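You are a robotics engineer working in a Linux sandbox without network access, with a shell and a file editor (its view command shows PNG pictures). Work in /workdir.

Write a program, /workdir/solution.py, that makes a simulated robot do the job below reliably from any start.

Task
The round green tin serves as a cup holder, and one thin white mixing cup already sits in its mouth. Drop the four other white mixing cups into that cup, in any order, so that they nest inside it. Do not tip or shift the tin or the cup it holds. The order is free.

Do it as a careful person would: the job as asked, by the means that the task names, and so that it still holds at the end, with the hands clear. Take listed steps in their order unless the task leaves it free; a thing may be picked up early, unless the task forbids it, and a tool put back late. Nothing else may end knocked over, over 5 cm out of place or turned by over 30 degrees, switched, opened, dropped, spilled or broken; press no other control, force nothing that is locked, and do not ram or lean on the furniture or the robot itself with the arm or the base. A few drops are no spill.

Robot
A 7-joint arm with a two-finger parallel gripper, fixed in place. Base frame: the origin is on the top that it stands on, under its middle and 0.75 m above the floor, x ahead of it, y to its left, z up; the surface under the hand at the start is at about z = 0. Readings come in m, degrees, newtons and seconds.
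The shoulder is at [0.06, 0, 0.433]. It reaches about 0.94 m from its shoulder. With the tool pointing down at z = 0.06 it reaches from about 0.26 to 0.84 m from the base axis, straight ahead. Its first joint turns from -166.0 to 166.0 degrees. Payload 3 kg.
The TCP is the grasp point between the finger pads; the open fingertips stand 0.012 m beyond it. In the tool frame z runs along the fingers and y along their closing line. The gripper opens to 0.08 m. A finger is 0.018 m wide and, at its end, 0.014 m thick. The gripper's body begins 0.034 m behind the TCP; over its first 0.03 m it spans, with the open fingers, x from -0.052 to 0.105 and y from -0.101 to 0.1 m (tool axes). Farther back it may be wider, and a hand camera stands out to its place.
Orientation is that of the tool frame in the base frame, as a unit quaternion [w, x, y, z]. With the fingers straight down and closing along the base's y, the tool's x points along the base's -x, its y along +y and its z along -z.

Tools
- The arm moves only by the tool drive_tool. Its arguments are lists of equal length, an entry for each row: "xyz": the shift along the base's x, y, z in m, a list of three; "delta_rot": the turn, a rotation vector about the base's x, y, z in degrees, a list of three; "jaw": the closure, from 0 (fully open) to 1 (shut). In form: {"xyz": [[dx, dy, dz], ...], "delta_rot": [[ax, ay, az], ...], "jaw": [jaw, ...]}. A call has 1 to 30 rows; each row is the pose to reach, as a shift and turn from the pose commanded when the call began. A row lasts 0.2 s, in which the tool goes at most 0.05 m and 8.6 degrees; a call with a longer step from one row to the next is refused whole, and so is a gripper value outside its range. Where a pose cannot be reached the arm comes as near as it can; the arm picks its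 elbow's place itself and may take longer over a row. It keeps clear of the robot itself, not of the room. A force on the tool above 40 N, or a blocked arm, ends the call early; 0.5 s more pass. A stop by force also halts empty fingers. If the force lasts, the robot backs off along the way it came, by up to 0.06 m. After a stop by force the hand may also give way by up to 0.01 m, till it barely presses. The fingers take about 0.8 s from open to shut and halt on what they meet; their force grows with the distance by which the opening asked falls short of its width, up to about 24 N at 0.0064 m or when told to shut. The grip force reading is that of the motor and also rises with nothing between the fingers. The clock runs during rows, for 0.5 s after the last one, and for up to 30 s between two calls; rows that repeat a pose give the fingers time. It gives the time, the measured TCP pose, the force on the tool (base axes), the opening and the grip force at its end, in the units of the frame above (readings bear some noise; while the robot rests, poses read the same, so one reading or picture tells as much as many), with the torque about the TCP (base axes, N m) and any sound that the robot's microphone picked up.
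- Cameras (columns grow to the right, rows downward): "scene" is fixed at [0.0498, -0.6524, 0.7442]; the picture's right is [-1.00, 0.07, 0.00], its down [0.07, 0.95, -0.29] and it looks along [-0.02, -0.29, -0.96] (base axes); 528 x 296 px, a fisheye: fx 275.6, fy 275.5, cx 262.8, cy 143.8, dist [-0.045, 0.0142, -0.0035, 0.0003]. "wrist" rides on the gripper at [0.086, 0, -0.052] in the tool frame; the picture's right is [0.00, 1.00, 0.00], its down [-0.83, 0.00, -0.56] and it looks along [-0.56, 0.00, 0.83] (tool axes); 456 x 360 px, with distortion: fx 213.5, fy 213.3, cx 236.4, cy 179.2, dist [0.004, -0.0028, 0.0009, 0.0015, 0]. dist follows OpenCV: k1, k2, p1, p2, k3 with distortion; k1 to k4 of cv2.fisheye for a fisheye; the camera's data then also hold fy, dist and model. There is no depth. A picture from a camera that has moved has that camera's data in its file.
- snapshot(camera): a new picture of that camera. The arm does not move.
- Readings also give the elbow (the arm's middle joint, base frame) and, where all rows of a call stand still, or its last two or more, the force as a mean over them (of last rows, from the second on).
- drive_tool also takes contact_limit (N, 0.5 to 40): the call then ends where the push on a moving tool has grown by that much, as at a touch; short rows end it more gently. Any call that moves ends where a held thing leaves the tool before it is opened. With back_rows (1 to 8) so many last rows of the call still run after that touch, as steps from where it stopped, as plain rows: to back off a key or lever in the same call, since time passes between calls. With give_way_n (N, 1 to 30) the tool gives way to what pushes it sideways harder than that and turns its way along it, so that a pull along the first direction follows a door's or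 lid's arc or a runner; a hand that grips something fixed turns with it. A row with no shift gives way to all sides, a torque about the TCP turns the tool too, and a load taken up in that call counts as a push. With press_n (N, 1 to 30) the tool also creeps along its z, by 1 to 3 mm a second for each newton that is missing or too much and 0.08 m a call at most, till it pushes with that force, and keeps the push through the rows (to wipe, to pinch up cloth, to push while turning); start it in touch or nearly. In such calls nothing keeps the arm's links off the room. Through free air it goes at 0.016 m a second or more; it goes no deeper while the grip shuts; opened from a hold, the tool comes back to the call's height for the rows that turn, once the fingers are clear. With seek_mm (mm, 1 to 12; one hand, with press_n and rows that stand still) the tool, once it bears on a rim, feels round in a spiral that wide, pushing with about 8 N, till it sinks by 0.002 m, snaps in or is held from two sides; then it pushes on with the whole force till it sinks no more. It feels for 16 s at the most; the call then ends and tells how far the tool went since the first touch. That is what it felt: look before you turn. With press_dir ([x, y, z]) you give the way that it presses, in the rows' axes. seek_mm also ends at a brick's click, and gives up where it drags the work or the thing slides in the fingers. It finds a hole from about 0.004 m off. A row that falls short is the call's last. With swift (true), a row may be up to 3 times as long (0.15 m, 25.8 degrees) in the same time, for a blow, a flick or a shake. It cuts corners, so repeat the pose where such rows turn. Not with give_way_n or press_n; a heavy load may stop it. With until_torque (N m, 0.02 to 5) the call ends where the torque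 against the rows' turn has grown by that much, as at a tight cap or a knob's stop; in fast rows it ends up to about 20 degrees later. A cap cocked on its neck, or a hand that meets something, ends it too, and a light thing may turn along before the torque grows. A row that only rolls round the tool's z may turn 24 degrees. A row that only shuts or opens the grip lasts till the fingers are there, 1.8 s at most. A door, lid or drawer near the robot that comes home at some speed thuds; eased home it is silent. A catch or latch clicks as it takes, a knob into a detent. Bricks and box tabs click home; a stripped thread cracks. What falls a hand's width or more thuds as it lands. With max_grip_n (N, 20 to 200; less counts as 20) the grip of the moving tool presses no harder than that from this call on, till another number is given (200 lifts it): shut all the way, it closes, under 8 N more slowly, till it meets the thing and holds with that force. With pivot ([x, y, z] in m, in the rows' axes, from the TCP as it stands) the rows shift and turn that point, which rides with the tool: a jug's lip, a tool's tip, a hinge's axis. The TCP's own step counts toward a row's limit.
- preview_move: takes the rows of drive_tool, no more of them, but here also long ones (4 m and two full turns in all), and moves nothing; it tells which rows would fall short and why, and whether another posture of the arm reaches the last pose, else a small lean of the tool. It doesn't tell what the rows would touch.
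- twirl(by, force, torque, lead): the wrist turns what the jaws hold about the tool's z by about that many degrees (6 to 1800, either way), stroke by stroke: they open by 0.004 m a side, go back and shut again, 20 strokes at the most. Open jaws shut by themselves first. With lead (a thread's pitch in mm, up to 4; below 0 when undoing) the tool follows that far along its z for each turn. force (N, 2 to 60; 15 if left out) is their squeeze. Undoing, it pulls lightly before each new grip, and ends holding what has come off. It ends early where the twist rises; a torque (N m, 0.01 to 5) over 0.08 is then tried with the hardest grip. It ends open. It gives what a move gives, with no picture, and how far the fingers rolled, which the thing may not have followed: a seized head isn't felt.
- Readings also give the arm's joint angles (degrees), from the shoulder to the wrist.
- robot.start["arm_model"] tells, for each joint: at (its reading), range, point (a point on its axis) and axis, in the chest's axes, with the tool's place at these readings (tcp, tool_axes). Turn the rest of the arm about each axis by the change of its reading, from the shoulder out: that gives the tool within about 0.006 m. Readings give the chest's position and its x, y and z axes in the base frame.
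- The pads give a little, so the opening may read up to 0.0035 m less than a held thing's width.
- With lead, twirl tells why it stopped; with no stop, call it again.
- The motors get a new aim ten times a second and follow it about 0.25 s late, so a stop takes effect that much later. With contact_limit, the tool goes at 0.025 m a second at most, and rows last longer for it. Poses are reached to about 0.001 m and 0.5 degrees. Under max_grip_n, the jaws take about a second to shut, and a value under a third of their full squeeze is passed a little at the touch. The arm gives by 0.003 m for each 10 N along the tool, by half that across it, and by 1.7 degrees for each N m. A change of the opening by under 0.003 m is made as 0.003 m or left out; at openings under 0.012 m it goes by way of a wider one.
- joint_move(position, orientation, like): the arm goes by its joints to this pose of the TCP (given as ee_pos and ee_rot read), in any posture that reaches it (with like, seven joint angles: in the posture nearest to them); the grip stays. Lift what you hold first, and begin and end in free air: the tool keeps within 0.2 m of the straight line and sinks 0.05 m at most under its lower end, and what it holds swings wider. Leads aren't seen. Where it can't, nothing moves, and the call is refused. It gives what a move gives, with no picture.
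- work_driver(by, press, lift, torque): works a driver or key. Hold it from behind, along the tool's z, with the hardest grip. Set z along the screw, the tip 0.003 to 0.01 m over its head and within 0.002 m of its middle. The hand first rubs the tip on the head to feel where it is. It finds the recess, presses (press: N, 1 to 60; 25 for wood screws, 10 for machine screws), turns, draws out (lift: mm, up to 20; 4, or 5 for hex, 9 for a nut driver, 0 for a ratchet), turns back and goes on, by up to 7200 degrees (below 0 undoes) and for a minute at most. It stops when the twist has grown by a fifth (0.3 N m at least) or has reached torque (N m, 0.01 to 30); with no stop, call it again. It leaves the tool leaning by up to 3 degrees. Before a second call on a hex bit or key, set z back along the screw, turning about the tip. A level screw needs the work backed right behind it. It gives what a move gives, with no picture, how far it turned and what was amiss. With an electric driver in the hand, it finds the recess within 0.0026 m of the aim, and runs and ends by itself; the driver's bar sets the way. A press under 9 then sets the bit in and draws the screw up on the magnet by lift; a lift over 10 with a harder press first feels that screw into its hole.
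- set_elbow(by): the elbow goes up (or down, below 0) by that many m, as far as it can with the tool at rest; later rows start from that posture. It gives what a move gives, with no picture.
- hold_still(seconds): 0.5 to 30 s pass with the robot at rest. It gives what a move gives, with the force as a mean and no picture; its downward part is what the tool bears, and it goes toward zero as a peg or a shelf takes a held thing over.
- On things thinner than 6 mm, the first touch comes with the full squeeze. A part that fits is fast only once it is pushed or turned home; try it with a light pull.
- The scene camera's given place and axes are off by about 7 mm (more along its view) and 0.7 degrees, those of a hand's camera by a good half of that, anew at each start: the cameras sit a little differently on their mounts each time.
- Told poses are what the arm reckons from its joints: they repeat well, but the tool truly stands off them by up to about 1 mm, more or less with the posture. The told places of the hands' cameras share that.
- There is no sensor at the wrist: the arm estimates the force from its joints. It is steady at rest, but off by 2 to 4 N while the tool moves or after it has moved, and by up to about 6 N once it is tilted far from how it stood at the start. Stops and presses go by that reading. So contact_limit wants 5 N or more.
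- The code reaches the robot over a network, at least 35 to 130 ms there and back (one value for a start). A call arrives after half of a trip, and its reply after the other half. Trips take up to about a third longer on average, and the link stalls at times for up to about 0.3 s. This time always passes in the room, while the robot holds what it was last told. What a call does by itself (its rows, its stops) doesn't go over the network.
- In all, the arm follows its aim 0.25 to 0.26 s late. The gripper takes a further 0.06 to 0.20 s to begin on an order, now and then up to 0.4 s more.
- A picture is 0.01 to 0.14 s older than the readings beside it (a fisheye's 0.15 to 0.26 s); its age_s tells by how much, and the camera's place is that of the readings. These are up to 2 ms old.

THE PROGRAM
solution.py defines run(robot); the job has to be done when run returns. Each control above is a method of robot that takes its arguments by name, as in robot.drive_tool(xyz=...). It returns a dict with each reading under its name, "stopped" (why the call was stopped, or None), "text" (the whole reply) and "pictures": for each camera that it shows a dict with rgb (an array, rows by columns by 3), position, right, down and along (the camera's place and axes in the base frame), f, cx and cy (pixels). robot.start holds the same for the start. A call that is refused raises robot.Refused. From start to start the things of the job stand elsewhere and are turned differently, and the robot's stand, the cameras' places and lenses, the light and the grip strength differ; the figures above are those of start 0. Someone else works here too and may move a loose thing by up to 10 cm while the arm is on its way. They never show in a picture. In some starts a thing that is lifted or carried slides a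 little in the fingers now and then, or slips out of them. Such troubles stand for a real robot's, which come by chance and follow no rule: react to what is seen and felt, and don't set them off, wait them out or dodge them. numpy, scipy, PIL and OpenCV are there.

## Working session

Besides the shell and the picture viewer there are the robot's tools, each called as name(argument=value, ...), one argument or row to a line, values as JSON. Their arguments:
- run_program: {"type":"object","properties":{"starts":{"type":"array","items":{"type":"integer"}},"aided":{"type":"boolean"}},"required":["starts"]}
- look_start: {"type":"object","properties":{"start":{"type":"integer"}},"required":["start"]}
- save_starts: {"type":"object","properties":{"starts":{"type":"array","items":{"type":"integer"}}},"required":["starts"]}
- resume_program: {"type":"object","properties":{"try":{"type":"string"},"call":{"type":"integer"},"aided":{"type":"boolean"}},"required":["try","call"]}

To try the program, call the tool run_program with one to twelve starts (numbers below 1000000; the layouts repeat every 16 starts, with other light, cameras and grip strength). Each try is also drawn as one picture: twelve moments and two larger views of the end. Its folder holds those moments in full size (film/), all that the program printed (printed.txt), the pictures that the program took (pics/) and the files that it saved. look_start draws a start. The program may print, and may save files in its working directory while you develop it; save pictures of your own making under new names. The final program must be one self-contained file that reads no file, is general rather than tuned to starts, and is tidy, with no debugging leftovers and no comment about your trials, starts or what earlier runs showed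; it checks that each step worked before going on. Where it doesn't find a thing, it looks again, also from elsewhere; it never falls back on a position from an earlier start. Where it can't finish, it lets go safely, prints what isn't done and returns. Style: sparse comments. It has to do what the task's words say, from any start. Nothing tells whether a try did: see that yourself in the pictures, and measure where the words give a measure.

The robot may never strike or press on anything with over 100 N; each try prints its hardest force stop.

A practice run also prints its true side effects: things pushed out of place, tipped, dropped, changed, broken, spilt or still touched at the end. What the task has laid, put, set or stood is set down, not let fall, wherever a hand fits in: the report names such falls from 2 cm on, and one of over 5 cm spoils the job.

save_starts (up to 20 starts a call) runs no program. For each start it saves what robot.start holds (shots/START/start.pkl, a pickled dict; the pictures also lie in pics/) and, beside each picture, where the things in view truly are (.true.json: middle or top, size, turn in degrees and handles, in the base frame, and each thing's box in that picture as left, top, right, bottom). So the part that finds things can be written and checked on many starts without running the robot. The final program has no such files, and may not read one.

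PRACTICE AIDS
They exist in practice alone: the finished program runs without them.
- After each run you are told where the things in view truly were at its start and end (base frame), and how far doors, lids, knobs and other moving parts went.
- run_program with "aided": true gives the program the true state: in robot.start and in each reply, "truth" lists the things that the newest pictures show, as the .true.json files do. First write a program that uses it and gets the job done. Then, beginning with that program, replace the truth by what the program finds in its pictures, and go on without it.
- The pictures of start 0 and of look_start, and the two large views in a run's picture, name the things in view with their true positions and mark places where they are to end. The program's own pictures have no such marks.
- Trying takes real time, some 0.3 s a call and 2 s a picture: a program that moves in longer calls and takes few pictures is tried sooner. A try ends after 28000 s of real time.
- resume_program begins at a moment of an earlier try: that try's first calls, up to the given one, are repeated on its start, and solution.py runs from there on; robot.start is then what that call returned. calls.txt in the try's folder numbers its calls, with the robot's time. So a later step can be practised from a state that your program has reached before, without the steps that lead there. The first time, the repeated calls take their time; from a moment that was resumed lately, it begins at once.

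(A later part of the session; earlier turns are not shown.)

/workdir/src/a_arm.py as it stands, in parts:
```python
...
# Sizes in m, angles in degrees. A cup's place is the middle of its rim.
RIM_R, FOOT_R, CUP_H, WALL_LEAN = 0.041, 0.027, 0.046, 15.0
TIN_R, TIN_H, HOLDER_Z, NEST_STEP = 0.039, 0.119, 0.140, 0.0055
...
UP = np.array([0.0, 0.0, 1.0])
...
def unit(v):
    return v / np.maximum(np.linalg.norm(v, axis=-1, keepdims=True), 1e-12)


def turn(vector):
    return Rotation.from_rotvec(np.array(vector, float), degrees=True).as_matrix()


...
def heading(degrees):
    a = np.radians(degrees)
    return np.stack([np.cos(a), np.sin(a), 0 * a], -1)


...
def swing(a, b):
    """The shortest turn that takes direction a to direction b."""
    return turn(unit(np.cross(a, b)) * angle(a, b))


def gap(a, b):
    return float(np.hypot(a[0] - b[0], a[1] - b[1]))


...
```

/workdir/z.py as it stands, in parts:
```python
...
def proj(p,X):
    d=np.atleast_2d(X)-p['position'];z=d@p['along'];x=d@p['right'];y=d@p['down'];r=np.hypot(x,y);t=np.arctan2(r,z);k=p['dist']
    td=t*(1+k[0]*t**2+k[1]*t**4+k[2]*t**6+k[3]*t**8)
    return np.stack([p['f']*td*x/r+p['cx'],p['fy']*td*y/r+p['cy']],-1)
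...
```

```bash
cd /workdir; cat > src/b_eye.py <<'E'


# Circles on a cup as (radius, height over the rim).
EDGES = {"mouth": (0.0383, 0.0), "lip": (0.0408, -0.0005), "hem": (0.0408, -0.004),
         "floor": (0.0262, -0.0435), "foot": (FOOT_R, -CUP_H)}
ROUND = heading(np.arange(0, 360, 5.0))


def cup_axes(axis):
    return swing(UP, axis)


def cup_hull(rim, axis):
    ring = ROUND[::3] @ cup_axes(axis).T
    return np.vstack([rim + RIM_R * ring, rim - 0.005 * axis + RIM_R * ring, rim - CUP_H * axis + FOOT_R * ring])


class View:
    """A picture of the wrist camera. `mount` corrects the camera's told place and axes."""

    def __init__(self, picture, tool, opening, mount):
        self.rgb = picture["rgb"]
        self.lens = picture
        self.tool = tool
        u, _, vt = np.linalg.svd(np.column_stack([picture[k] for k in ("right", "down", "along")]))
        self.told = np.array(picture["position"], float), u @ vt
        self.set_mount(mount)
        self.log = np.log(self.rgb.astype(np.float32) + 20)
        smooth = cv2.GaussianBlur(self.log, (0, 0), 0.7)
        self.grad = np.stack([cv2.Sobel(smooth, cv2.CV_32F, *d, scale=1 / 8) for d in ((1, 0), (0, 1))])
        grey = self.rgb.mean(2)
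        lit = (grey > 90) & (grey < 250)
        slopes = np.sqrt((self.grad ** 2).sum(0).mean(2))
        self.noise = float(np.percentile(slopes[lit], 35)) if lit.sum() > 500 else 0.01
        self.clear = np.zeros(grey.shape, np.uint8)
        self.clear[2:-20, 2:-2] = 1
        p, R = tool
        for side in (1, -1):
            for x, y, z in (((-0.012, 0.012), (-0.002, 0.017), (-0.012, 0.015)),
                            ((-0.013, 0.013), (0.002, 0.03), (-0.04, -0.004))):
                corners = np.array(list(itertools.product(x, side * (np.array(y) + opening / 2), z)))
                self.hide(p + corners @ R.T)

    def set_mount(self, mount):
        self.p = self.told[0] + self.told[1] @ mount[:3]
        self.R = self.told[1] @ turn(mount[3:])

    def project(self, points):
        d = (points - self.p) @ self.R
        depth = np.maximum(d[..., 2], 1e-3)
        x, y = np.clip(d[..., 0] / depth, -2, 2), np.clip(d[..., 1] / depth, -2, 2)
        k1, k2, p1, p2, k3 = self.lens["dist"]
        r = x * x + y * y
        radial = 1 + r * (k1 + r * (k2 + r * k3))
        u = x * radial + 2 * p1 * x * y + p2 * (r + 2 * x * x)
        v = y * radial + 2 * p2 * x * y + p1 * (r + 2 * y * y)
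        return np.stack([self.lens["f"] * u + self.lens["cx"], self.lens["fy"] * v + self.lens["cy"]], -1)

    def outline(self, points, margin=0):
        mask = np.zeros(self.clear.shape, np.uint8)
        hull = cv2.convexHull(np.round(self.project(points)).astype(np.int32))
        cv2.fillConvexPoly(mask, hull, 1)
        if margin:
            cv2.polylines(mask, [hull], True, 1, 2 * margin)
        return mask

    def hide(self, points, margin=1):
        self.clear[self.outline(points, margin) > 0] = 0

    @staticmethod
    def sample(image, pixels, mode=cv2.INTER_LINEAR):
        flat = pixels.astype(np.float32).reshape(len(pixels), -1, 2)
        return cv2.remap(image, flat, None, mode).reshape(pixels.shape[:-1] + image.shape[2:])

    def sees(self, pixels):
        return self.sample(self.clear, pixels, cv2.INTER_NEAREST) > 0

    def edge_profiles(self, pixels, normals, steps):
        """How much of an edge (0 to 1) lies across each normal, at these steps along it."""
        at = pixels[:, None] + steps[:, None] * normals[:, None]
        gx, gy = (self.sample(g, at) for g in self.grad)
        nx, ny = normals[:, 0, None, None], normals[:, 1, None, None]
        across = ((gx * nx + gy * ny) ** 2).mean(-1)
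        along = ((gy * nx - gx * ny) ** 2).mean(-1)
        seen = self.sees(at)
        return across / (across + 6 * along + (2.5 * self.noise) ** 2) * seen, np.sqrt(across) * seen

    def rim_map(self, z, centre, reach, cell=0.0015):
        """For a grid of places at height z, how well a level rim there agrees with the picture."""
        n = int((reach + RIM_R) / cell) + 4
        ticks = cell * np.arange(-n, n + 1)
        grid = np.stack([*np.meshgrid(centre[0] + ticks, centre[1] + ticks), np.full((2 * n + 1,) * 2, z)], -1)
        pixels = self.project(grid)
        seen = self.sees(pixels).astype(np.float32)
        gu, gv = (self.sample(g, pixels) for g in self.grad)
        power = (gu ** 2 + gv ** 2).mean(-1)
        (uy, ux), (vy, vx) = (np.gradient(pixels[..., i].astype(np.float32)) for i in (0, 1))
        gx, gy = gu * ux[..., None] + gv * vx[..., None], gu * uy[..., None] + gv * vy[..., None]
        weight = seen * power / (power + (2.5 * self.noise) ** 2) / ((gx ** 2 + gy ** 2).mean(-1) + 1e-12)
        k = int(RIM_R / cell) + 4
        x, y = np.meshgrid(*[cell * np.arange(-k, k + 1)] * 2)
        ring = np.exp(-0.5 * ((np.hypot(x, y) - RIM_R + 0.0012) / 0.0014) ** 2)
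        ring /= ring.sum()
        a = 2 * np.arctan2(y, x)

        def gather(field, kernel):
            return cv2.filter2D(field.astype(np.float32), -1, kernel, borderType=cv2.BORDER_CONSTANT)

        agree = (gather(weight * (gx ** 2 - gy ** 2).mean(-1), ring * np.cos(a))
                 + gather(weight * (2 * gx * gy).mean(-1), ring * np.sin(a)))
        near = np.hypot(*np.meshgrid(ticks, ticks)) <= reach
        return grid, near * agree / np.maximum(gather(seen, ring), 0.7)

    def rim_guesses(self, z, centre, reach, count):
        grid, score = self.rim_map(z, centre, reach)
        peaks = (score >= cv2.dilate(score, np.ones((9, 9), np.uint8))) & (score > 0.2)
        order = np.argsort(-score[peaks])[:count]
        return list(grid[peaks][order])


def cup_edges(view, rim, axis, stacked):
    """Points and tangents, in the cup's own axes, of the edges that the camera can see, by name."""
    eye = (view.p - rim) @ cup_axes(axis)
    tangents = np.cross(UP, ROUND)
    slope = np.tan(np.radians(WALL_LEAN))
    edges = {}
    for name, (radius, z) in EDGES.items():
        points = radius * ROUND + z * UP
        ray = eye - points
        at_rim = np.hypot(*(points + ray * (-z / ray[:, 2:]))[:, :2].T) if eye[2] > 0.005 else np.full(len(ray), 1.0)
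        facing = (unit(ray) * (ROUND - slope * UP)).sum(1)
        shown = {"mouth": np.full(len(ray), eye[2] > 0.005),
                 "lip": np.full(len(ray), eye[2] > 0.005),
                 "hem": (facing > 0.05) & (not stacked),
                 "floor": at_rim < RIM_R - 0.005,
                 "foot": (facing > 0.05) & (at_rim > RIM_R + 0.003) & (not stacked)}[name]
        edges[name] = points[shown], tangents[shown]
    lean = slope * (eye[2] + (RIM_R - 0.0015) / slope) / max(np.hypot(*eye[:2]), 1e-6)
    if abs(lean) < 0.9 and not stacked:
        out = heading(np.degrees(np.arctan2(eye[1], eye[0]) + np.array([1, -1]) * np.arccos(lean)))
        depth = np.linspace(0.016, CUP_H - 0.003, 8)[:, None, None]
        points = (RIM_R - 0.0015 - slope * depth) * out - depth * UP
        edges["side"] = points.reshape(-1, 3), np.tile(unit(slope * out + UP), (8, 1))
    return edges


def trace(view, rim, axis, stacked):
    """The visible edge points of a cup: in its own axes, as pixels, their normals and their names."""
    edges = cup_edges(view, rim, axis, stacked)
    points, tangents = (np.vstack([e[i] for e in edges.values()]) for i in (0, 1))
    names = np.concatenate([[name] * len(e[0]) for name, e in edges.items()])
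    axes = cup_axes(axis)
    pixels = view.project(rim + points @ axes.T)
    along = unit(view.project(rim + (points + 1e-4 * tangents) @ axes.T) - pixels)
    seen = view.sees(pixels) if len(pixels) else np.zeros(0, bool)
    return points[seen], pixels[seen], (along[:, ::-1] * [1, -1])[seen], names[seen]


def fit_edges(scene, spread, widths):
    """Move a model onto the edges of its pictures.

    scene(x) lists (view, rim, axis, stacked) for the unknowns x, which start at zero and are
    expected within `spread`. `widths` are the shrinking search widths in pixels.
    """
    spread = np.array(spread, float)
    x = np.zeros(len(spread))
    for width in widths:
        traces = [trace(*item) for item in scene(x * spread)]
        steps = np.linspace(-2.5, 2.5, 21) * max(width, 1.0)
        if sum(len(t[0]) for t in traces) < 12:
            break

        def offsets(x):
            return np.concatenate([((view.project(rim + points @ cup_axes(axis).T) - pixels) * normals).sum(1)
                                   for (view, rim, axis, _), (points, pixels, normals, _)
                                   in zip(scene(x * spread), traces)])

        found = [item[0].edge_profiles(t[1], t[2], steps) for item, t in zip(scene(x * spread), traces) if len(t[0])]
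        edge, contrast = (np.vstack([f[i] for f in found]) for i in (0, 1))
        pull = edge * (contrast / (contrast.max(1, keepdims=True) + 1e-9)) ** (1.0 if width < 2 else 0.3)
        slopes = np.column_stack([offsets(x + 0.01 * e) / 0.01 for e in np.eye(len(x))])
        change = np.zeros(len(x))
        for _ in range(6):
            near = pull * np.exp(-0.5 * ((steps - (slopes @ change)[:, None]) / width) ** 2)
            aim = (near @ steps) / (near.sum(1) + 1e-9)
            weight = near.max(1) / width ** 2
            change = np.linalg.solve((slopes.T * weight) @ slopes + np.eye(len(x)), (slopes.T * weight) @ aim - x)
        x += change
    scene(x * spread)
    return x * spread


def support(view, rim, axis, stacked):
    """For each kind of edge: the share of it that shows in the picture, and its number of points."""
    _, pixels, normals, names = trace(view, rim, axis, stacked)
    if not len(pixels):
        return {}
    edge = view.edge_profiles(pixels, normals, np.array([-0.7, 0.0, 0.7]))[0].max(1)
    return {name: (float(edge[names == name].mean()), int((names == name).sum())) for name in set(names)}
E
cat > dev.py <<'E'
import glob,pickle,time,json
def LOG(*a): pass
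exec(open('/workdir/src/a_arm.py').read()+open('/workdir/src/b_eye.py').read()+open('/workdir/src/c_plan.py').read())
def load(run): return pickle.load(open(f'/workdir/runs/{run}/log.pkl','rb'))
RUNS=[r.split('/')[-2] for r in sorted(glob.glob('/workdir/runs/00[34]_*/log.pkl'))]
def mk(L,m=np.zeros(6)): return View(L['pictures']['wrist'],L['pose'],L['width'],m)
def tcups(L): return [np.array(t['centre'])+[0,0,0.023] for t in L['truth'] if t['name']=='mixing cup' and t['centre'][2]<0.025]
def tstack(L):
    c=[t['top'] for t in L['truth'] if t['name']=='cup'][0]
    s=[np.array(t['centre'])+[0,0,0.023] for t in L['truth'] if t['name']=='mixing cup' and gap(t['centre'],c)<0.01 and t['centre'][2]<0.16]
    return max(s,key=lambda a:a[2]) if s else None
def draw(v,items,k=3,size=150,c=None):
    c=v.project(items[0][0]) if c is None else c
    M=np.array([[k,0,k*(size/2-c[0])],[0,k,k*(size/2-c[1])]])
    im=cv2.warpAffine((v.rgb[...,::-1]*(0.6+0.4*v.clear[...,None])).astype(np.uint8),M,(int(size*k),int(size*k)),flags=cv2.INTER_CUBIC)
    for it in items:
        for u in trace(v,*it)[1]: cv2.circle(im,tuple(np.round(M@[*u,1]).astype(int).tolist()),1,(255,0,0),-1)
    return im
def sheet(ims,cols,out='v/z.png'):
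    ims=list(ims)
    while len(ims)%cols: ims.append(ims[0]*0)
    cv2.imwrite(out,np.vstack([np.hstack(ims[i:i+cols]) for i in range(0,len(ims),cols)]))
E
cat > t.py <<'E'
from dev import *
M={}
ims=[]
for run in RUNS:
    log=load(run); items=[]
    for L in log:
        if L['tag'] in('calib','hover','near','survey'):
            v=mk(L)
            cs=[(c,False) for c in tcups(L) if np.linalg.norm(c-v.p)<0.3]
            if L['tag']=='calib': cs=[(tstack(L),True)]
            items+=[(v,c,UP,st) for c,st in cs]
    def scene(x):
        for it in items: it[0].set_mount(x)
        return items
    t=time.time()
    m=fit_edges(scene,[.004]*3+[.5]*3,[8,6,4,3,2,1.4,1,1]); M[run]=m
    print(run,(m*[1000,1000,1000,1,1,1]).round(2),round(items[0][0].noise,4),round(time.time()-t,1))
    if len(ims)<12:
        its=[i for i in items if len(trace(*i)[0])>140]
        ims+=[draw(i[0],[i[1:]]) for i in (its[1],min(its,key=lambda i:np.linalg.norm(i[1]-i[0].p)))]
pickle.dump(M,open('mounts.pkl','wb')); sheet(ims,4)
E
python3 t.py
```

```text
003_start15 [-2.53  2.24  6.68  0.57  0.48 -0.13] 0.0071 0.4
003_start3 [-6.46  3.73  2.53  0.69  0.38 -0.13] 0.0058 0.6
004_start0 [ 3.94 -3.71  0.08 -0.76 -0.59 -0.09] 0.0055 0.6
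004_start1 [ 5.29  4.59 -4.16  0.   -0.3  -0.17] 0.0059 0.6
004_start10 [-3.39  3.82  0.39 -0.17 -0.42  0.08] 0.0056 0.7
004_start11 [ 5.89  2.03 -3.1   0.82  0.32  0.06] 0.0063 0.8
004_start13 [ 0.52 -0.65 14.65  1.17  0.21  0.83] 0.0052 0.7
004_start14 [ 6.28  1.24  1.18  0.63 -0.32 -0.03] 0.005 0.6
004_start4 [-1.81  0.44 -2.69  0.77  0.22 -0.08] 0.0065 0.6
004_start5 [ 2.6   9.5   1.41  0.8  -0.33 -0.34] 0.0061 0.6
004_start6 [ 7.96  2.99  6.4   1.62  0.25 -0.18] 0.0051 0.5
004_start7 [ 2.4   4.52  8.12  1.19 -0.38  0.63] 0.007 0.6
004_start8 [-3.68 -1.5   2.18  0.14 -0.14 -0.56] 0.0042 0.6
004_start9 [-2.85  3.34 -1.04  0.29 -0.24  0.85] 0.0057 0.6
```

View /workdir/v/z.png

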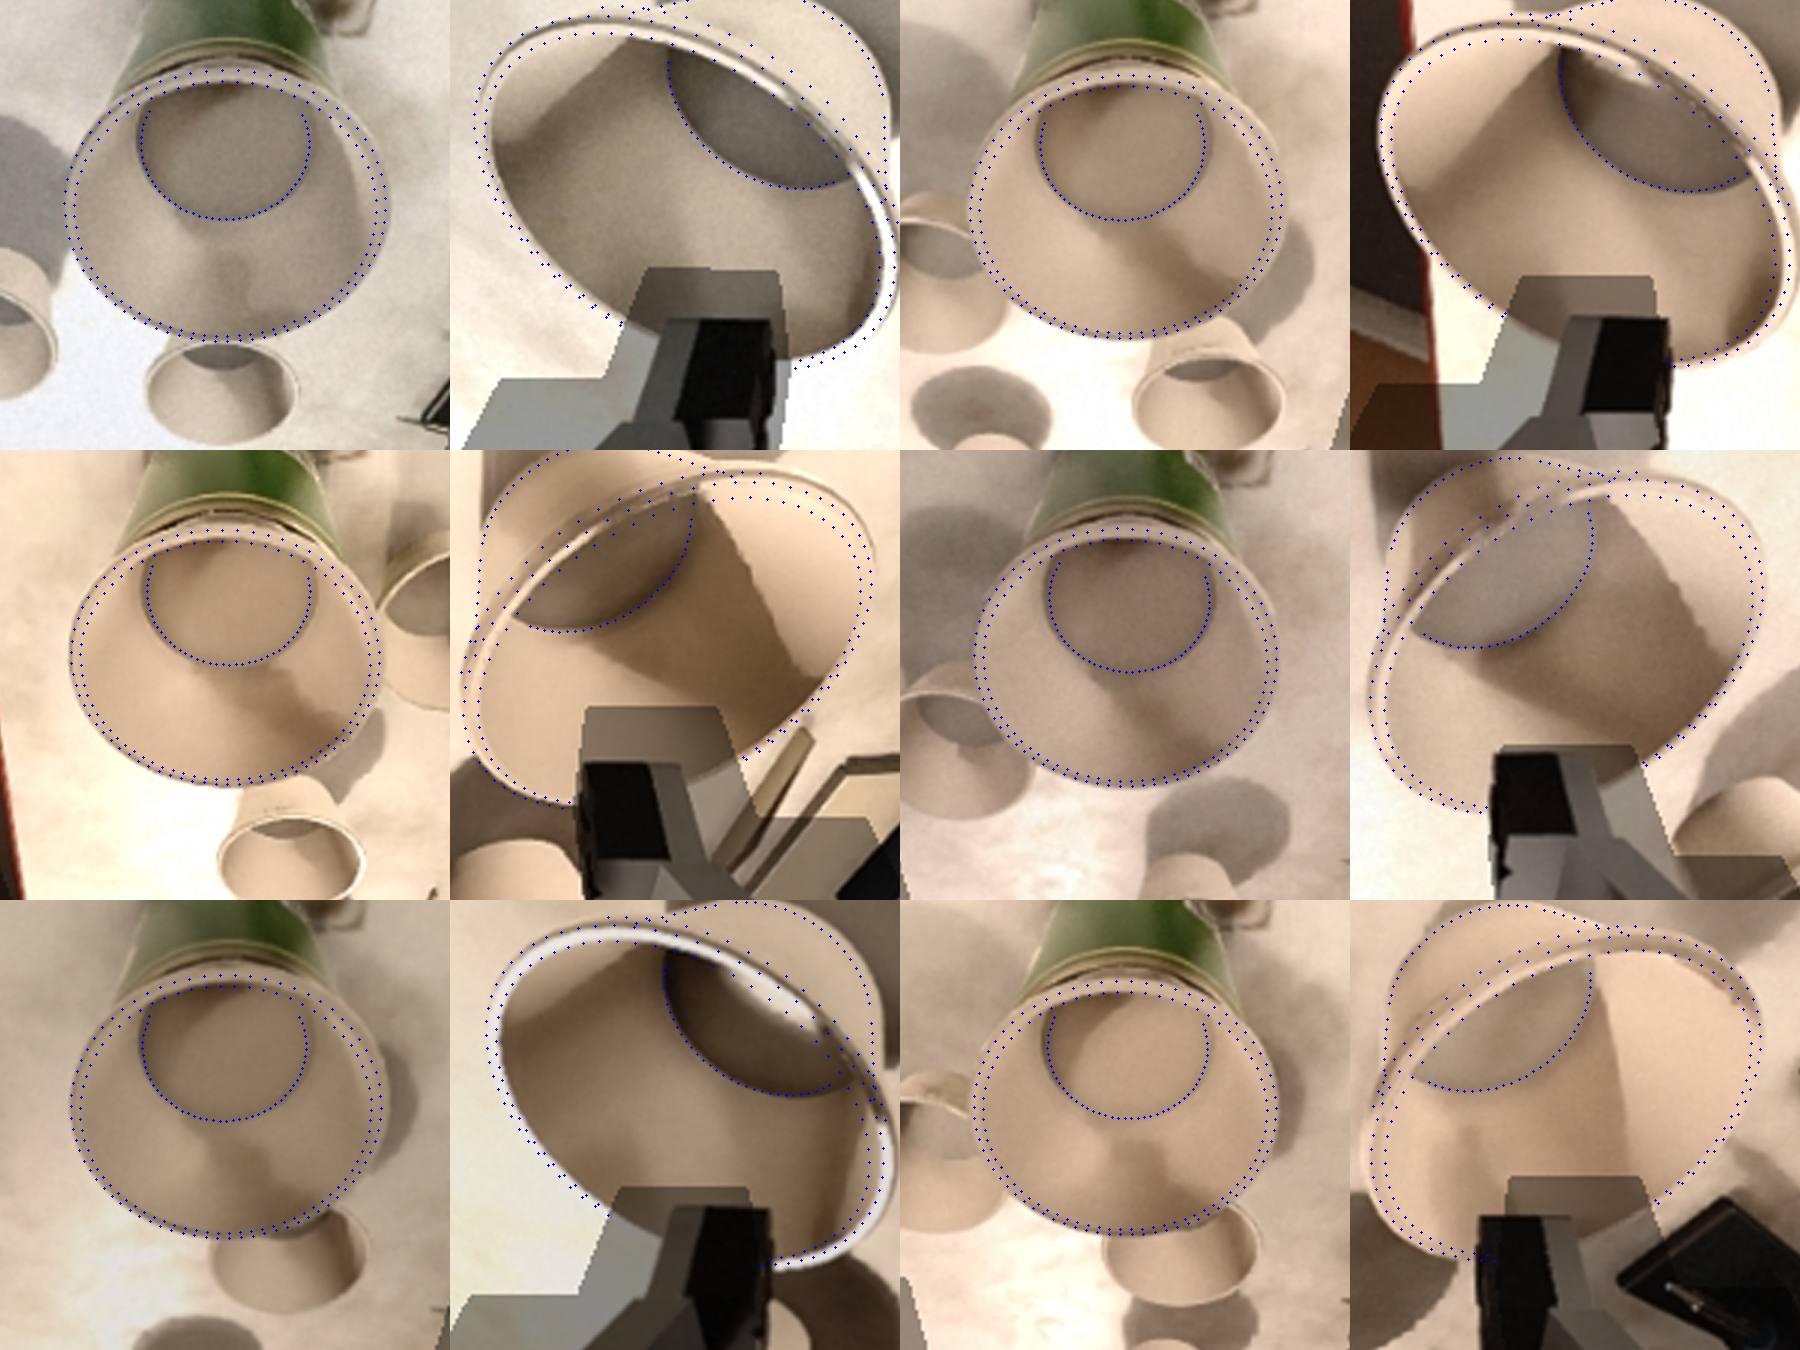

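```bash
cd /workdir; cat > t.py <<'E'
from dev import *
M=pickle.load(open('mounts.pkl','rb'))
ALL={}
for run in RUNS:
    log=load(run); items=[]
    for L in log:
        if L['tag'] in('calib','hover','near','survey'):
            v=mk(L,M[run])
            cs=[(c,False) for c in tcups(L) if np.linalg.norm(c-v.p)<0.3]
            if L['tag']=='calib': cs=[(tstack(L),True)]
            items+=[(v,c,UP,st) for c,st in cs]
    ALL[run]=items
steps=np.linspace(-3,3,25)
for it in range(8):
    acc={k:[] for k in EDGES}
    for run,items in ALL.items():
        m0=M[run]
        def scene(x):
            for i in items: i[0].set_mount(m0+x)
            return items
        M[run]=m0+fit_edges(scene,[.004]*3+[.5]*3,[2,1.4,1,1])
        for v,c,a,st in items:
            if np.linalg.norm(c-v.p)>0.22: continue
            pts,px,n,names=trace(v,c,a,st)
            if not len(px): continue
            e,con=v.edge_profiles(px,n,steps); pull=e*con/(con.max(1,keepdims=True)+1e-9)
            near=pull*np.exp(-.5*(steps/1.0)**2); aim=near@steps/(near.sum(1)+1e-9); w=near.max(1)
            out=unit(pts*[1,1,0])
            J=np.stack([((v.project(c+pts+1e-3*d)-px)*n).sum(1) for d in (out,UP)],1)
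            for k in EDGES:
                s=names==k; acc[k].append(np.column_stack([J[s],aim[s],w[s]]))
    for k in EDGES:
        A=np.vstack(acc[k]); d=np.linalg.solve((A[:,:2].T*A[:,3])@A[:,:2],(A[:,:2].T*A[:,3])@A[:,2])
        EDGES[k]=tuple(np.array(EDGES[k])+1.5e-3*d)
    print({k:tuple(np.round(np.array(v)*1000,2).tolist()) for k,v in EDGES.items()})
for r in M: print(r,(M[r]*[1000,1000,1000,1,1,1]).round(1))
pickle.dump(M,open('mounts.pkl','wb'))
# mean edge strength against radius at the rim's height, by side of the cup
rs=np.arange(0.034,0.046,0.0004); H={k:[] for k in range(3)}
for run,items in ALL.items():
    for v,c,a,st in items:
        if np.linalg.norm(c-v.p)>0.15: continue
        e=unit((v.p-c)*[1,1,0]); f=ROUND@e; cls=np.where(f>0.6,0,np.where(f<-0.6,2,1))
        P=v.project(c+rs[None,:,None]*ROUND[:,None]); g=np.sqrt(sum(v.sample(x,P)**2 for x in v.grad).mean(-1)); ok=v.sees(P).all(1)
        for k in range(3): H[k].append((g/(g.max(1,keepdims=True)+1e-9))[ok&(cls==k)])
print((rs*1000).round(1).tolist())
for k in range(3): print((100*np.vstack(H[k]).mean(0)).round().astype(int).tolist())
E
python3 t.py
```

```text
{'mouth': (38.55, 0.04), 'lip': (40.73, -0.59), 'hem': (40.63, -4.09), 'floor': (27.05, -44.22), 'foot': (27.88, -45.41)}
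{'mouth': (38.76, 0.07), 'lip': (40.68, -0.66), 'hem': (40.43, -4.21), 'floor': (27.84, -44.97), 'foot': (28.48, -45.01)}
{'mouth': (38.95, 0.07), 'lip': (40.64, -0.72), 'hem': (40.25, -4.3), 'floor': (28.39, -45.5), 'foot': (28.83, -44.84)}
{'mouth': (39.12, 0.05), 'lip': (40.61, -0.76), 'hem': (40.08, -4.35), 'floor': (28.71, -45.8), 'foot': (29.01, -44.82)}
{'mouth': (39.26, 0.03), 'lip': (40.59, -0.79), 'hem': (39.94, -4.33), 'floor': (28.89, -45.96), 'foot': (29.09, -44.92)}
{'mouth': (39.38, -0.0), 'lip': (40.58, -0.82), 'hem': (39.86, -4.2), 'floor': (28.98, -46.06), 'foot': (29.11, -45.09)}
{'mouth': (39.49, -0.05), 'lip': (40.56, -0.83), 'hem': (39.82, -4.02), 'floor': (29.03, -46.14), 'foot': (29.09, -45.3)}
{'mouth': (39.58, -0.09), 'lip': (40.54, -0.84), 'hem': (39.8, -3.83), 'floor': (29.06, -46.19), 'foot': (29.05, -45.52)}
003_start15 [-2.4 -1.   5.  -0.4  0.5 -0.3]
003_start3 [-7.1  1.7  1.7  0.1  0.5 -0.1]
004_start0 [ 2.6 -4.  -1.3 -0.7 -0.2 -0.4]
004_start1 [ 3.2  3.4 -6.  -0.3  0.3 -0.1]
004_start10 [-4.3  2.7 -0.7 -0.5 -0.2  0.2]
004_start11 [ 7.2 -0.5 -5.   0.1 -0.2  0. ]
004_start13 [-0.1 -2.1 15.3  0.6  0.5  0.3]
004_start14 [ 7.2 -1.3  0.2 -0.1 -0.6  0. ]
004_start4 [-2.3 -2.1 -3.7  0.1  0.4  0.2]
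004_start5 [ 2.8  7.5  0.3  0.2 -0.5 -0.1]
004_start6 [6.5 0.7 4.9 0.9 0.8 0. ]
004_start7 [ 3.2  2.3  6.7  0.6 -0.6  0.7]
004_start8 [-4.2 -2.5  2.6 -0.2 -0.1 -0.4]
004_start9 [-4.2  1.7 -3.  -0.2  0.1  0.6]
[34.0, 34.4, 34.8, 35.2, 35.6, 36.0, 36.4, 36.8, 37.2, 37.6, 38.0, 38.4, 38.8, 39.2, 39.6, 40.0, 40.4, 40.8, 41.2, 41.6, 42.0, 42.4, 42.8, 43.2, 43.6, 44.0, 44.4, 44.8, 45.2, 45.6]
[16, 16, 16, 16, 17, 17, 17, 17, 18, 21, 25, 32, 41, 49, 52, 49, 44, 42, 44, 45, 44, 41, 39, 37, 33, 29, 26, 22, 21, 20]
[14, 14, 14, 14, 14, 15, 17, 19, 23, 27, 34, 42, 47, 50, 50, 47, 42, 40, 39, 40, 38, 35, 32, 27, 21, 16, 13, 12, 11, 11]
[9, 11, 13, 17, 23, 30, 38, 48, 57, 65, 71, 73, 71, 67, 60, 52, 45, 40, 35, 31, 28, 25, 23, 20, 19, 17, 16, 15, 15, 15]
```

```bash
cd /workdir; cat > t.py <<'E'
from dev import *
M=pickle.load(open('mounts.pkl','rb'))
ims=[]
for run in RUNS[:12]:
    log=load(run)
    Ls=[L for L in log if L['tag']=='near']
    L=Ls[-1]; v=mk(L,M[run]); c=min(tcups(L),key=lambda c:np.linalg.norm(c-v.p))
    e=v.p-c; a0=np.degrees(np.arctan2(e[1],e[0])); D=heading(a0-90+np.arange(0,360,0.8)); rs=np.arange(0.032,0.048,0.0001)
    im=v.sample(v.rgb,v.project(c+rs[:,None,None]*D[None]),cv2.INTER_CUBIC)[...,::-1].astype(float)
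    im=np.clip((im-im.mean())*2+128,0,255).astype(np.uint8).copy()
    for r in (38,41): im[(r-32)*10,::12]=(255,0,0)
    ims.append(im)
sheet(ims,3)
E
python3 t.py
```

```text
(no output)
```

View /workdir/v/z.png

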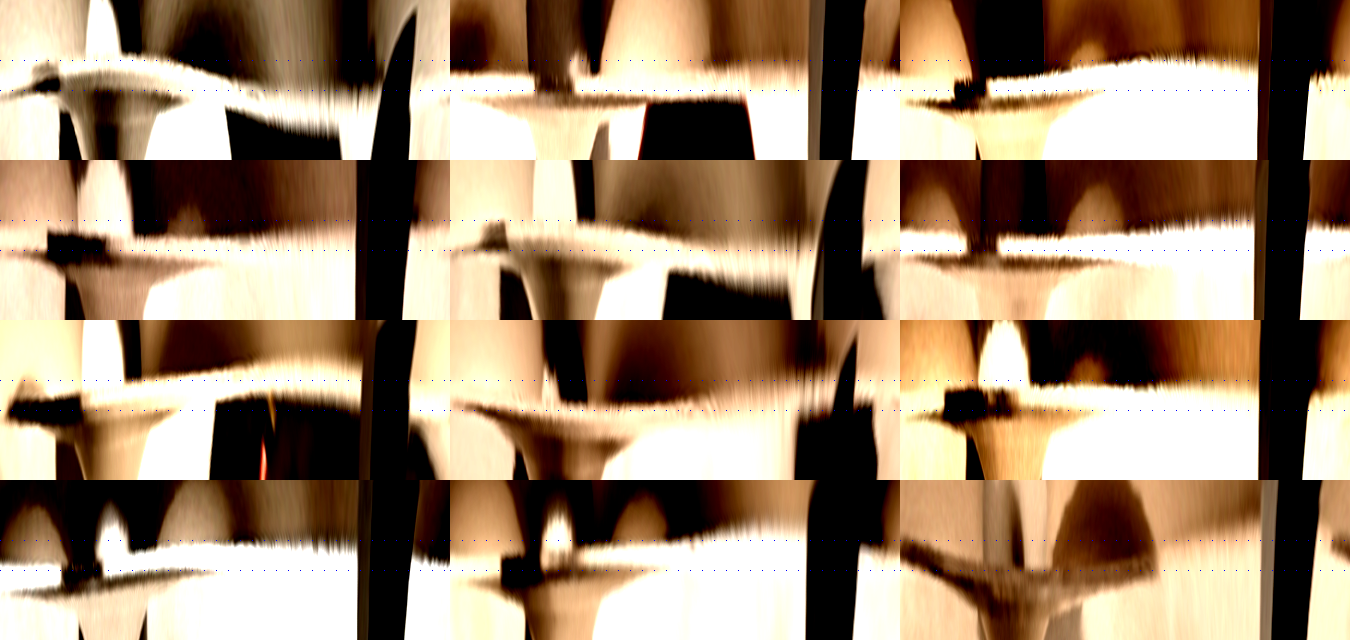

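```bash
cd /workdir; python3 - <<'E'
s=open('src/b_eye.py').read()
s=s.replace('''EDGES = {"mouth": (0.0383, 0.0), "lip": (0.0408, -0.0005), "hem": (0.0408, -0.004),
         "floor": (0.0262, -0.0435), "foot": (FOOT_R, -CUP_H)}''','''EDGES = {"mouth": (0.039, 0.0), "lip": (0.0412, -0.0005), "hem": (0.041, -0.004),
         "floor": (0.0285, -0.045), "foot": (0.029, -CUP_H)}
# Whether the picture mostly gets brighter (1) or darker (-1) across an edge, going outward.
BRIGHTER = {"mouth": 1, "lip": -1, "floor": 1}''')
s=s.replace('''    def edge_profiles(self, pixels, normals, steps):''','''    def edge_profiles(self, pixels, normals, names, steps):''')
s=s.replace('''        across = ((gx * nx + gy * ny) ** 2).mean(-1)
''','''        slope = gx * nx + gy * ny
        across = (slope ** 2).mean(-1)
''')
s=s.replace('''        seen = self.sees(at)
        return across''','''        expected = np.array([BRIGHTER.get(name, 0) for name in names])[:, None] * slope.mean(-1) >= 0
        seen = self.sees(at) * np.where(expected, 1.0, 0.5)
        return across''')
s=s.replace("edge_profiles(t[1], t[2], steps)","edge_profiles(*t[1:], steps)").replace("edge_profiles(pixels, normals, np.array","edge_profiles(pixels, normals, names, np.array")
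s=s.replace("(along[:, ::-1] * [1, -1])[seen]","(along[:, ::-1] * [-1, 1])[seen]")
open('src/b_eye.py','w').write(s)
E
cat > t.py <<'E'
from dev import *
M=pickle.load(open('mounts.pkl','rb'))
ALL={}
for run in RUNS:
    log=load(run); items=[]
    for L in log:
        if L['tag'] in('calib','hover','near','survey'):
            v=mk(L,M[run])
            cs=[(c,False) for c in tcups(L) if np.linalg.norm(c-v.p)<0.3]
            if L['tag']=='calib': cs=[(tstack(L),True)]
            items+=[(v,c,UP,st) for c,st in cs]
    ALL[run]=items
v,c,a,st=items[0]; pts,px,n,names=trace(v,c,a,st); print('normal outward?',((px-v.project(c))*n).sum(1)[:3])
steps=np.linspace(-3,3,25)
for it in range(6):
    acc={k:[] for k in EDGES}; D=[]
    for run,items in ALL.items():
        m0=M[run]
        def scene(x):
            for i in items: i[0].set_mount(m0+x)
            return items
        M[run]=m0+fit_edges(scene,[.004]*3+[.5]*3,[2,1.4,1,1])
        for v,c,a,st in items:
            if np.linalg.norm(c-v.p)>0.2: continue
            d=fit_edges(lambda x:[(v,c+x,a,st)],[.0015]*3,[2,1.4,1,.8]); c=c+d
            pts,px,n,names=trace(v,c,a,st)
            if len(px)<100: continue
            D.append([*(d@v.R),np.linalg.norm(c-v.p)])
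            e,con=v.edge_profiles(px,n,names,steps); pull=e*con/(con.max(1,keepdims=True)+1e-9)
            near=pull*np.exp(-.5*(steps/1.0)**2); aim=near@steps/(near.sum(1)+1e-9); w=near.max(1)
            out=unit(pts*[1,1,0])
            J=np.stack([((v.project(c+pts+1e-3*d)-px)*n).sum(1) for d in (out,UP)],1)
            for k in EDGES:
                s=names==k; acc[k].append(np.column_stack([J[s],aim[s],w[s]]))
    for k in EDGES:
        A=np.vstack(acc[k]); d=np.linalg.solve((A[:,:2].T*A[:,3])@A[:,:2],(A[:,:2].T*A[:,3])@A[:,2])
        EDGES[k]=tuple(np.array(EDGES[k])+1.5e-3*d)
    D=np.array(D); print({k:tuple(np.round(np.array(v)*1000,2).tolist()) for k,v in EDGES.items()},{k:round(np.vstack(acc[k])[:,3].mean(),2) for k in EDGES} if it==5 else '')
    print('   ',[((1000*D[s,:3].mean(0)).round(2),(1000*D[s,:3].std(0)).round(2)) for s in (D[:,3]<0.14,D[:,3]>0.14)])
pickle.dump(M,open('mounts.pkl','wb'))
E
python3 t.py | sed 's/array//g;s/np.float64//g'
```

```text
normal outward? [31.36966119 31.7441555  32.12614769]
{'mouth': (39.08, -0.02), 'lip': (41.19, -0.49), 'hem': (40.87, -4.11), 'floor': (28.64, -45.31), 'foot': (29.14, -45.35)} 
    [(([-0.05, -0.11, -0.49]), ([0.71, 0.64, 0.92])), (([ 0.03,  0.08, -1.32]), ([0.73, 0.55, 1.6 ]))]
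{'mouth': (39.14, -0.03), 'lip': (41.18, -0.49), 'hem': (40.7, -4.28), 'floor': (28.71, -45.42), 'foot': (29.27, -44.93)} 
    [(([-0.04, -0.12, -0.55]), ([0.73, 0.63, 0.93])), (([ 0.03,  0.1 , -1.23]), ([0.73, 0.55, 1.58]))]
{'mouth': (39.17, -0.03), 'lip': (41.19, -0.49), 'hem': (40.49, -4.48), 'floor': (28.74, -45.47), 'foot': (29.35, -44.7)} 
    [(([-0.04, -0.13, -0.58]), ([0.74, 0.62, 0.95])), (([ 0.03,  0.1 , -1.17]), ([0.73, 0.55, 1.59]))]
{'mouth': (39.2, -0.03), 'lip': (41.2, -0.5), 'hem': (40.25, -4.7), 'floor': (28.75, -45.49), 'foot': (29.41, -44.58)} 
    [(([-0.05, -0.13, -0.59]), ([0.74, 0.62, 0.96])), (([ 0.02,  0.1 , -1.12]), ([0.73, 0.55, 1.6 ]))]
{'mouth': (39.23, -0.02), 'lip': (41.21, -0.51), 'hem': (39.98, -4.93), 'floor': (28.77, -45.5), 'foot': (29.44, -44.54)} 
    [(([-0.05, -0.13, -0.58]), ([0.74, 0.62, 0.97])), (([ 0.02,  0.09, -1.08]), ([0.73, 0.55, 1.62]))]
{'mouth': (39.25, -0.02), 'lip': (41.23, -0.52), 'hem': (39.72, -5.12), 'floor': (28.78, -45.52), 'foot': (29.46, -44.56)} {'mouth': (0.68), 'lip': (0.52), 'hem': (0.45), 'floor': (0.68), 'foot': (0.8)}
    [(([-0.05, -0.13, -0.55]), ([0.74, 0.62, 0.96])), (([ 0.02,  0.08, -1.03]), ([0.74, 0.55, 1.64]))]
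```

```bash
cd /workdir; python3 - <<'E'
s=open('src/b_eye.py').read()
s=s.replace('''(0.039, 0.0), "lip": (0.0412, -0.0005), "hem": (0.041, -0.004),
         "floor": (0.0285, -0.045), "foot": (0.029, -CUP_H)}''','''(0.0391, 0.0), "lip": (0.0411, -0.0005), "hem": (0.0402, -0.0045),
         "floor": (0.0286, -0.0452), "foot": (FOOT_R, -0.0455)}''')
s=s.replace("slope = np.tan(np.radians(WALL_LEAN))","slope = (RIM_R - 0.0015 - FOOT_R) / CUP_H")
s=s.replace("RIM_R + 0.0012) / 0.0014","RIM_R + 0.001) / 0.0014")
open('src/b_eye.py','w').write(s)
s=open('src/a_arm.py').read()
s=s.replace("0.041, 0.027, 0.046, 15.0","0.041, 0.029, 0.046, 14.5")
open('src/a_arm.py','w').write(s)
E
cat > t.py <<'E'
from dev import *
M=pickle.load(open('mounts.pkl','rb'))
rows=[];miss=[];ims=[]
t=time.time()
for run in RUNS:
    log=load(run)
    for k,L in enumerate(log):
        if L['tag'] not in('search','survey','calib'): continue
        v=mk(L,M[run]); T=tcups(L); v.hide(np.vstack([tstack(log[2])*[1,1,z]+RIM_R*ROUND for z in (0,1)]))
        cen=v.p+v.R[:,2]*(v.p[2]-CUP_H)/-v.R[2,2]
        G=v.rim_guesses(CUP_H,cen,0.42,25); got=[]
        for rank,g in enumerate(G):
            d=fit_edges(lambda x:[(v,g+[*x,0],UP,False)],[.003]*2,[1.5,1]); c=g+[*d,0]
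            s=support(v,c,UP,False); e=min([gap(c,x) for x in T]+[9])
            f=lambda n:s.get(n,(0,0))
            ins=v.outline(c+0.036*ROUND)&v.clear; col=v.rgb[ins>0].astype(float)
            if len(col)<10: continue
            rows.append(dict(run=run,k=k,rank=rank,e=e,s=s,c=c,col=np.median(col,0),lo=np.percentile(col.mean(1),10),white=np.percentile(v.rgb.mean(2),90),dist=np.linalg.norm(c-v.p)))
            got.append(c)
        for x in T:
            vis=v.sees(v.project(x+RIM_R*ROUND)).mean()
            if vis>0.7 and gap(x,cen)<0.41 and min([gap(x,c) for c in got]+[9])>0.006: miss.append((run,k,x.round(2),round(vis,2)))
print(time.time()-t,len(rows),miss)
pickle.dump(rows,open('rows.pkl','wb'))
E
python3 t.py | sed 's/array//g;s/np.float64//g'
cat > t2.py <<'E'
import pickle,numpy as np
rows=pickle.load(open('rows.pkl','rb'))
def f(r,n): return r['s'].get(n,(0,0))
P=[r for r in rows if r['e']<0.005 and f(r,'mouth')[1]>45]; N=[r for r in rows if r['e']>0.012 and f(r,'mouth')[1]>45]
print(len(P),len(N),len([r for r in rows if .005<=r['e']<=.012]))
def tot(r):
    w={'mouth':1,'lip':.7,'hem':0.2,'floor':1.5,'foot':1,'side':1}
    return sum(w[k]*v[0]*v[1] for k,v in r['s'].items())/sum(w[k]*v[1] for k,v in r['s'].items())
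F={n:(lambda r,n=n:f(r,n)[0] if f(r,n)[1]>3 else np.nan) for n in('mouth','lip','hem','floor','foot','side')}
F.update(tot=tot,rank=lambda r:r['rank'],lo=lambda r:r['lo']/r['white'],mid=lambda r:r['col'].mean()/r['white'],rb=lambda r:r['col'][0]/(r['col'][2]+1),e=lambda r:r['e']*1000)
for n,g in F.items(): print(n,np.nanpercentile([g(r) for r in P],[0,2,10,50,90,100]).round(2),np.nanpercentile([g(r) for r in N],[10,50,90,99,100]).round(2))
E
python3 t2.py
```

```text
102.65662360191345 2440 [('004_start6', 2, ([ 0.87, -0.02,  0.05]), (1.0)), ('004_start7', 0, ([ 0.81, -0.01,  0.05]), (1.0)), ('004_start7', 1, ([ 0.81, -0.01,  0.05]), (0.94)), ('004_start7', 2, ([ 0.81, -0.01,  0.05]), (1.0)), ('004_start7', 5, ([ 0.81, -0.01,  0.05]), (1.0))]
238 1649 14
mouth [0.53 0.56 0.62 0.77 0.93 0.97] [0.25 0.43 0.59 0.77 0.93]
lip [0.39 0.42 0.45 0.54 0.68 0.83] [0.25 0.33 0.45 0.55 0.64]
hem [0.52 0.62 0.75 0.88 0.96 0.97] [0.26 0.56 0.77 0.95 0.98]
floor [0.33 0.38 0.49 0.72 0.84 0.98] [0.06 0.18 0.36 0.58 0.8 ]
foot [0.17 0.3  0.5  0.88 0.97 0.99] [0.06 0.26 0.57 0.8  0.9 ]
side [0.38 0.46 0.58 0.73 0.85 0.97] [0.09 0.31 0.67 0.95 0.99]
tot [0.53 0.57 0.61 0.71 0.78 0.83] [0.24 0.35 0.44 0.5  0.57]
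rank [0. 0. 0. 1. 3. 6.] [ 4. 13. 22. 24. 24.]
lo [0.15 0.26 0.33 0.47 0.57 0.72] [0.04 0.19 0.71 1.08 1.38]
mid [0.37 0.5  0.58 0.69 0.77 0.88] [0.09 0.44 0.88 1.12 1.44]
rb [1.12 1.17 1.23 1.38 1.47 1.64] [0.91 1.33 2.54 4.56 5.71]
e [0.11 0.27 0.58 1.65 3.37 4.74] [ 75.04 177.01 318.27 438.13 680.25]
```

```bash
cd /workdir; cat > t3.py <<'E'
from dev import *
exec(open('t2.py').read().split('F={')[0])
M=pickle.load(open('mounts.pkl','rb'))
ims=[]
def show(r,lab):
    v=mk(load(r['run'])[r['k']],M[r['run']]); im=draw(v,[(r['c'],UP,False)][:0] or [(r['c'],UP,False)],k=2.5,size=90)
    raw=draw(v,[],k=2.5,size=90,c=v.project(r['c']))
    cv2.putText(raw,lab,(2,14),0,.5,(0,0,255),1); ims.append(raw)
for r in sorted(P,key=tot)[:7]: show(r,'P %.2f'%tot(r))
for r in sorted(N,key=tot)[::-1][:7]: show(r,'N %.2f'%tot(r))
for r in [r for r in rows if .005<=r['e']<=.012][:3]: show(r,'E %.2f %.0f'%(tot(r),r['e']*1000))
for k in (0,2,5,6): show(dict(run='004_start7',k=k,c=np.array([.813,-.009,.046])),'miss')
sheet(ims,7)
E
python3 t3.py
```

```text
238 1649 14
```

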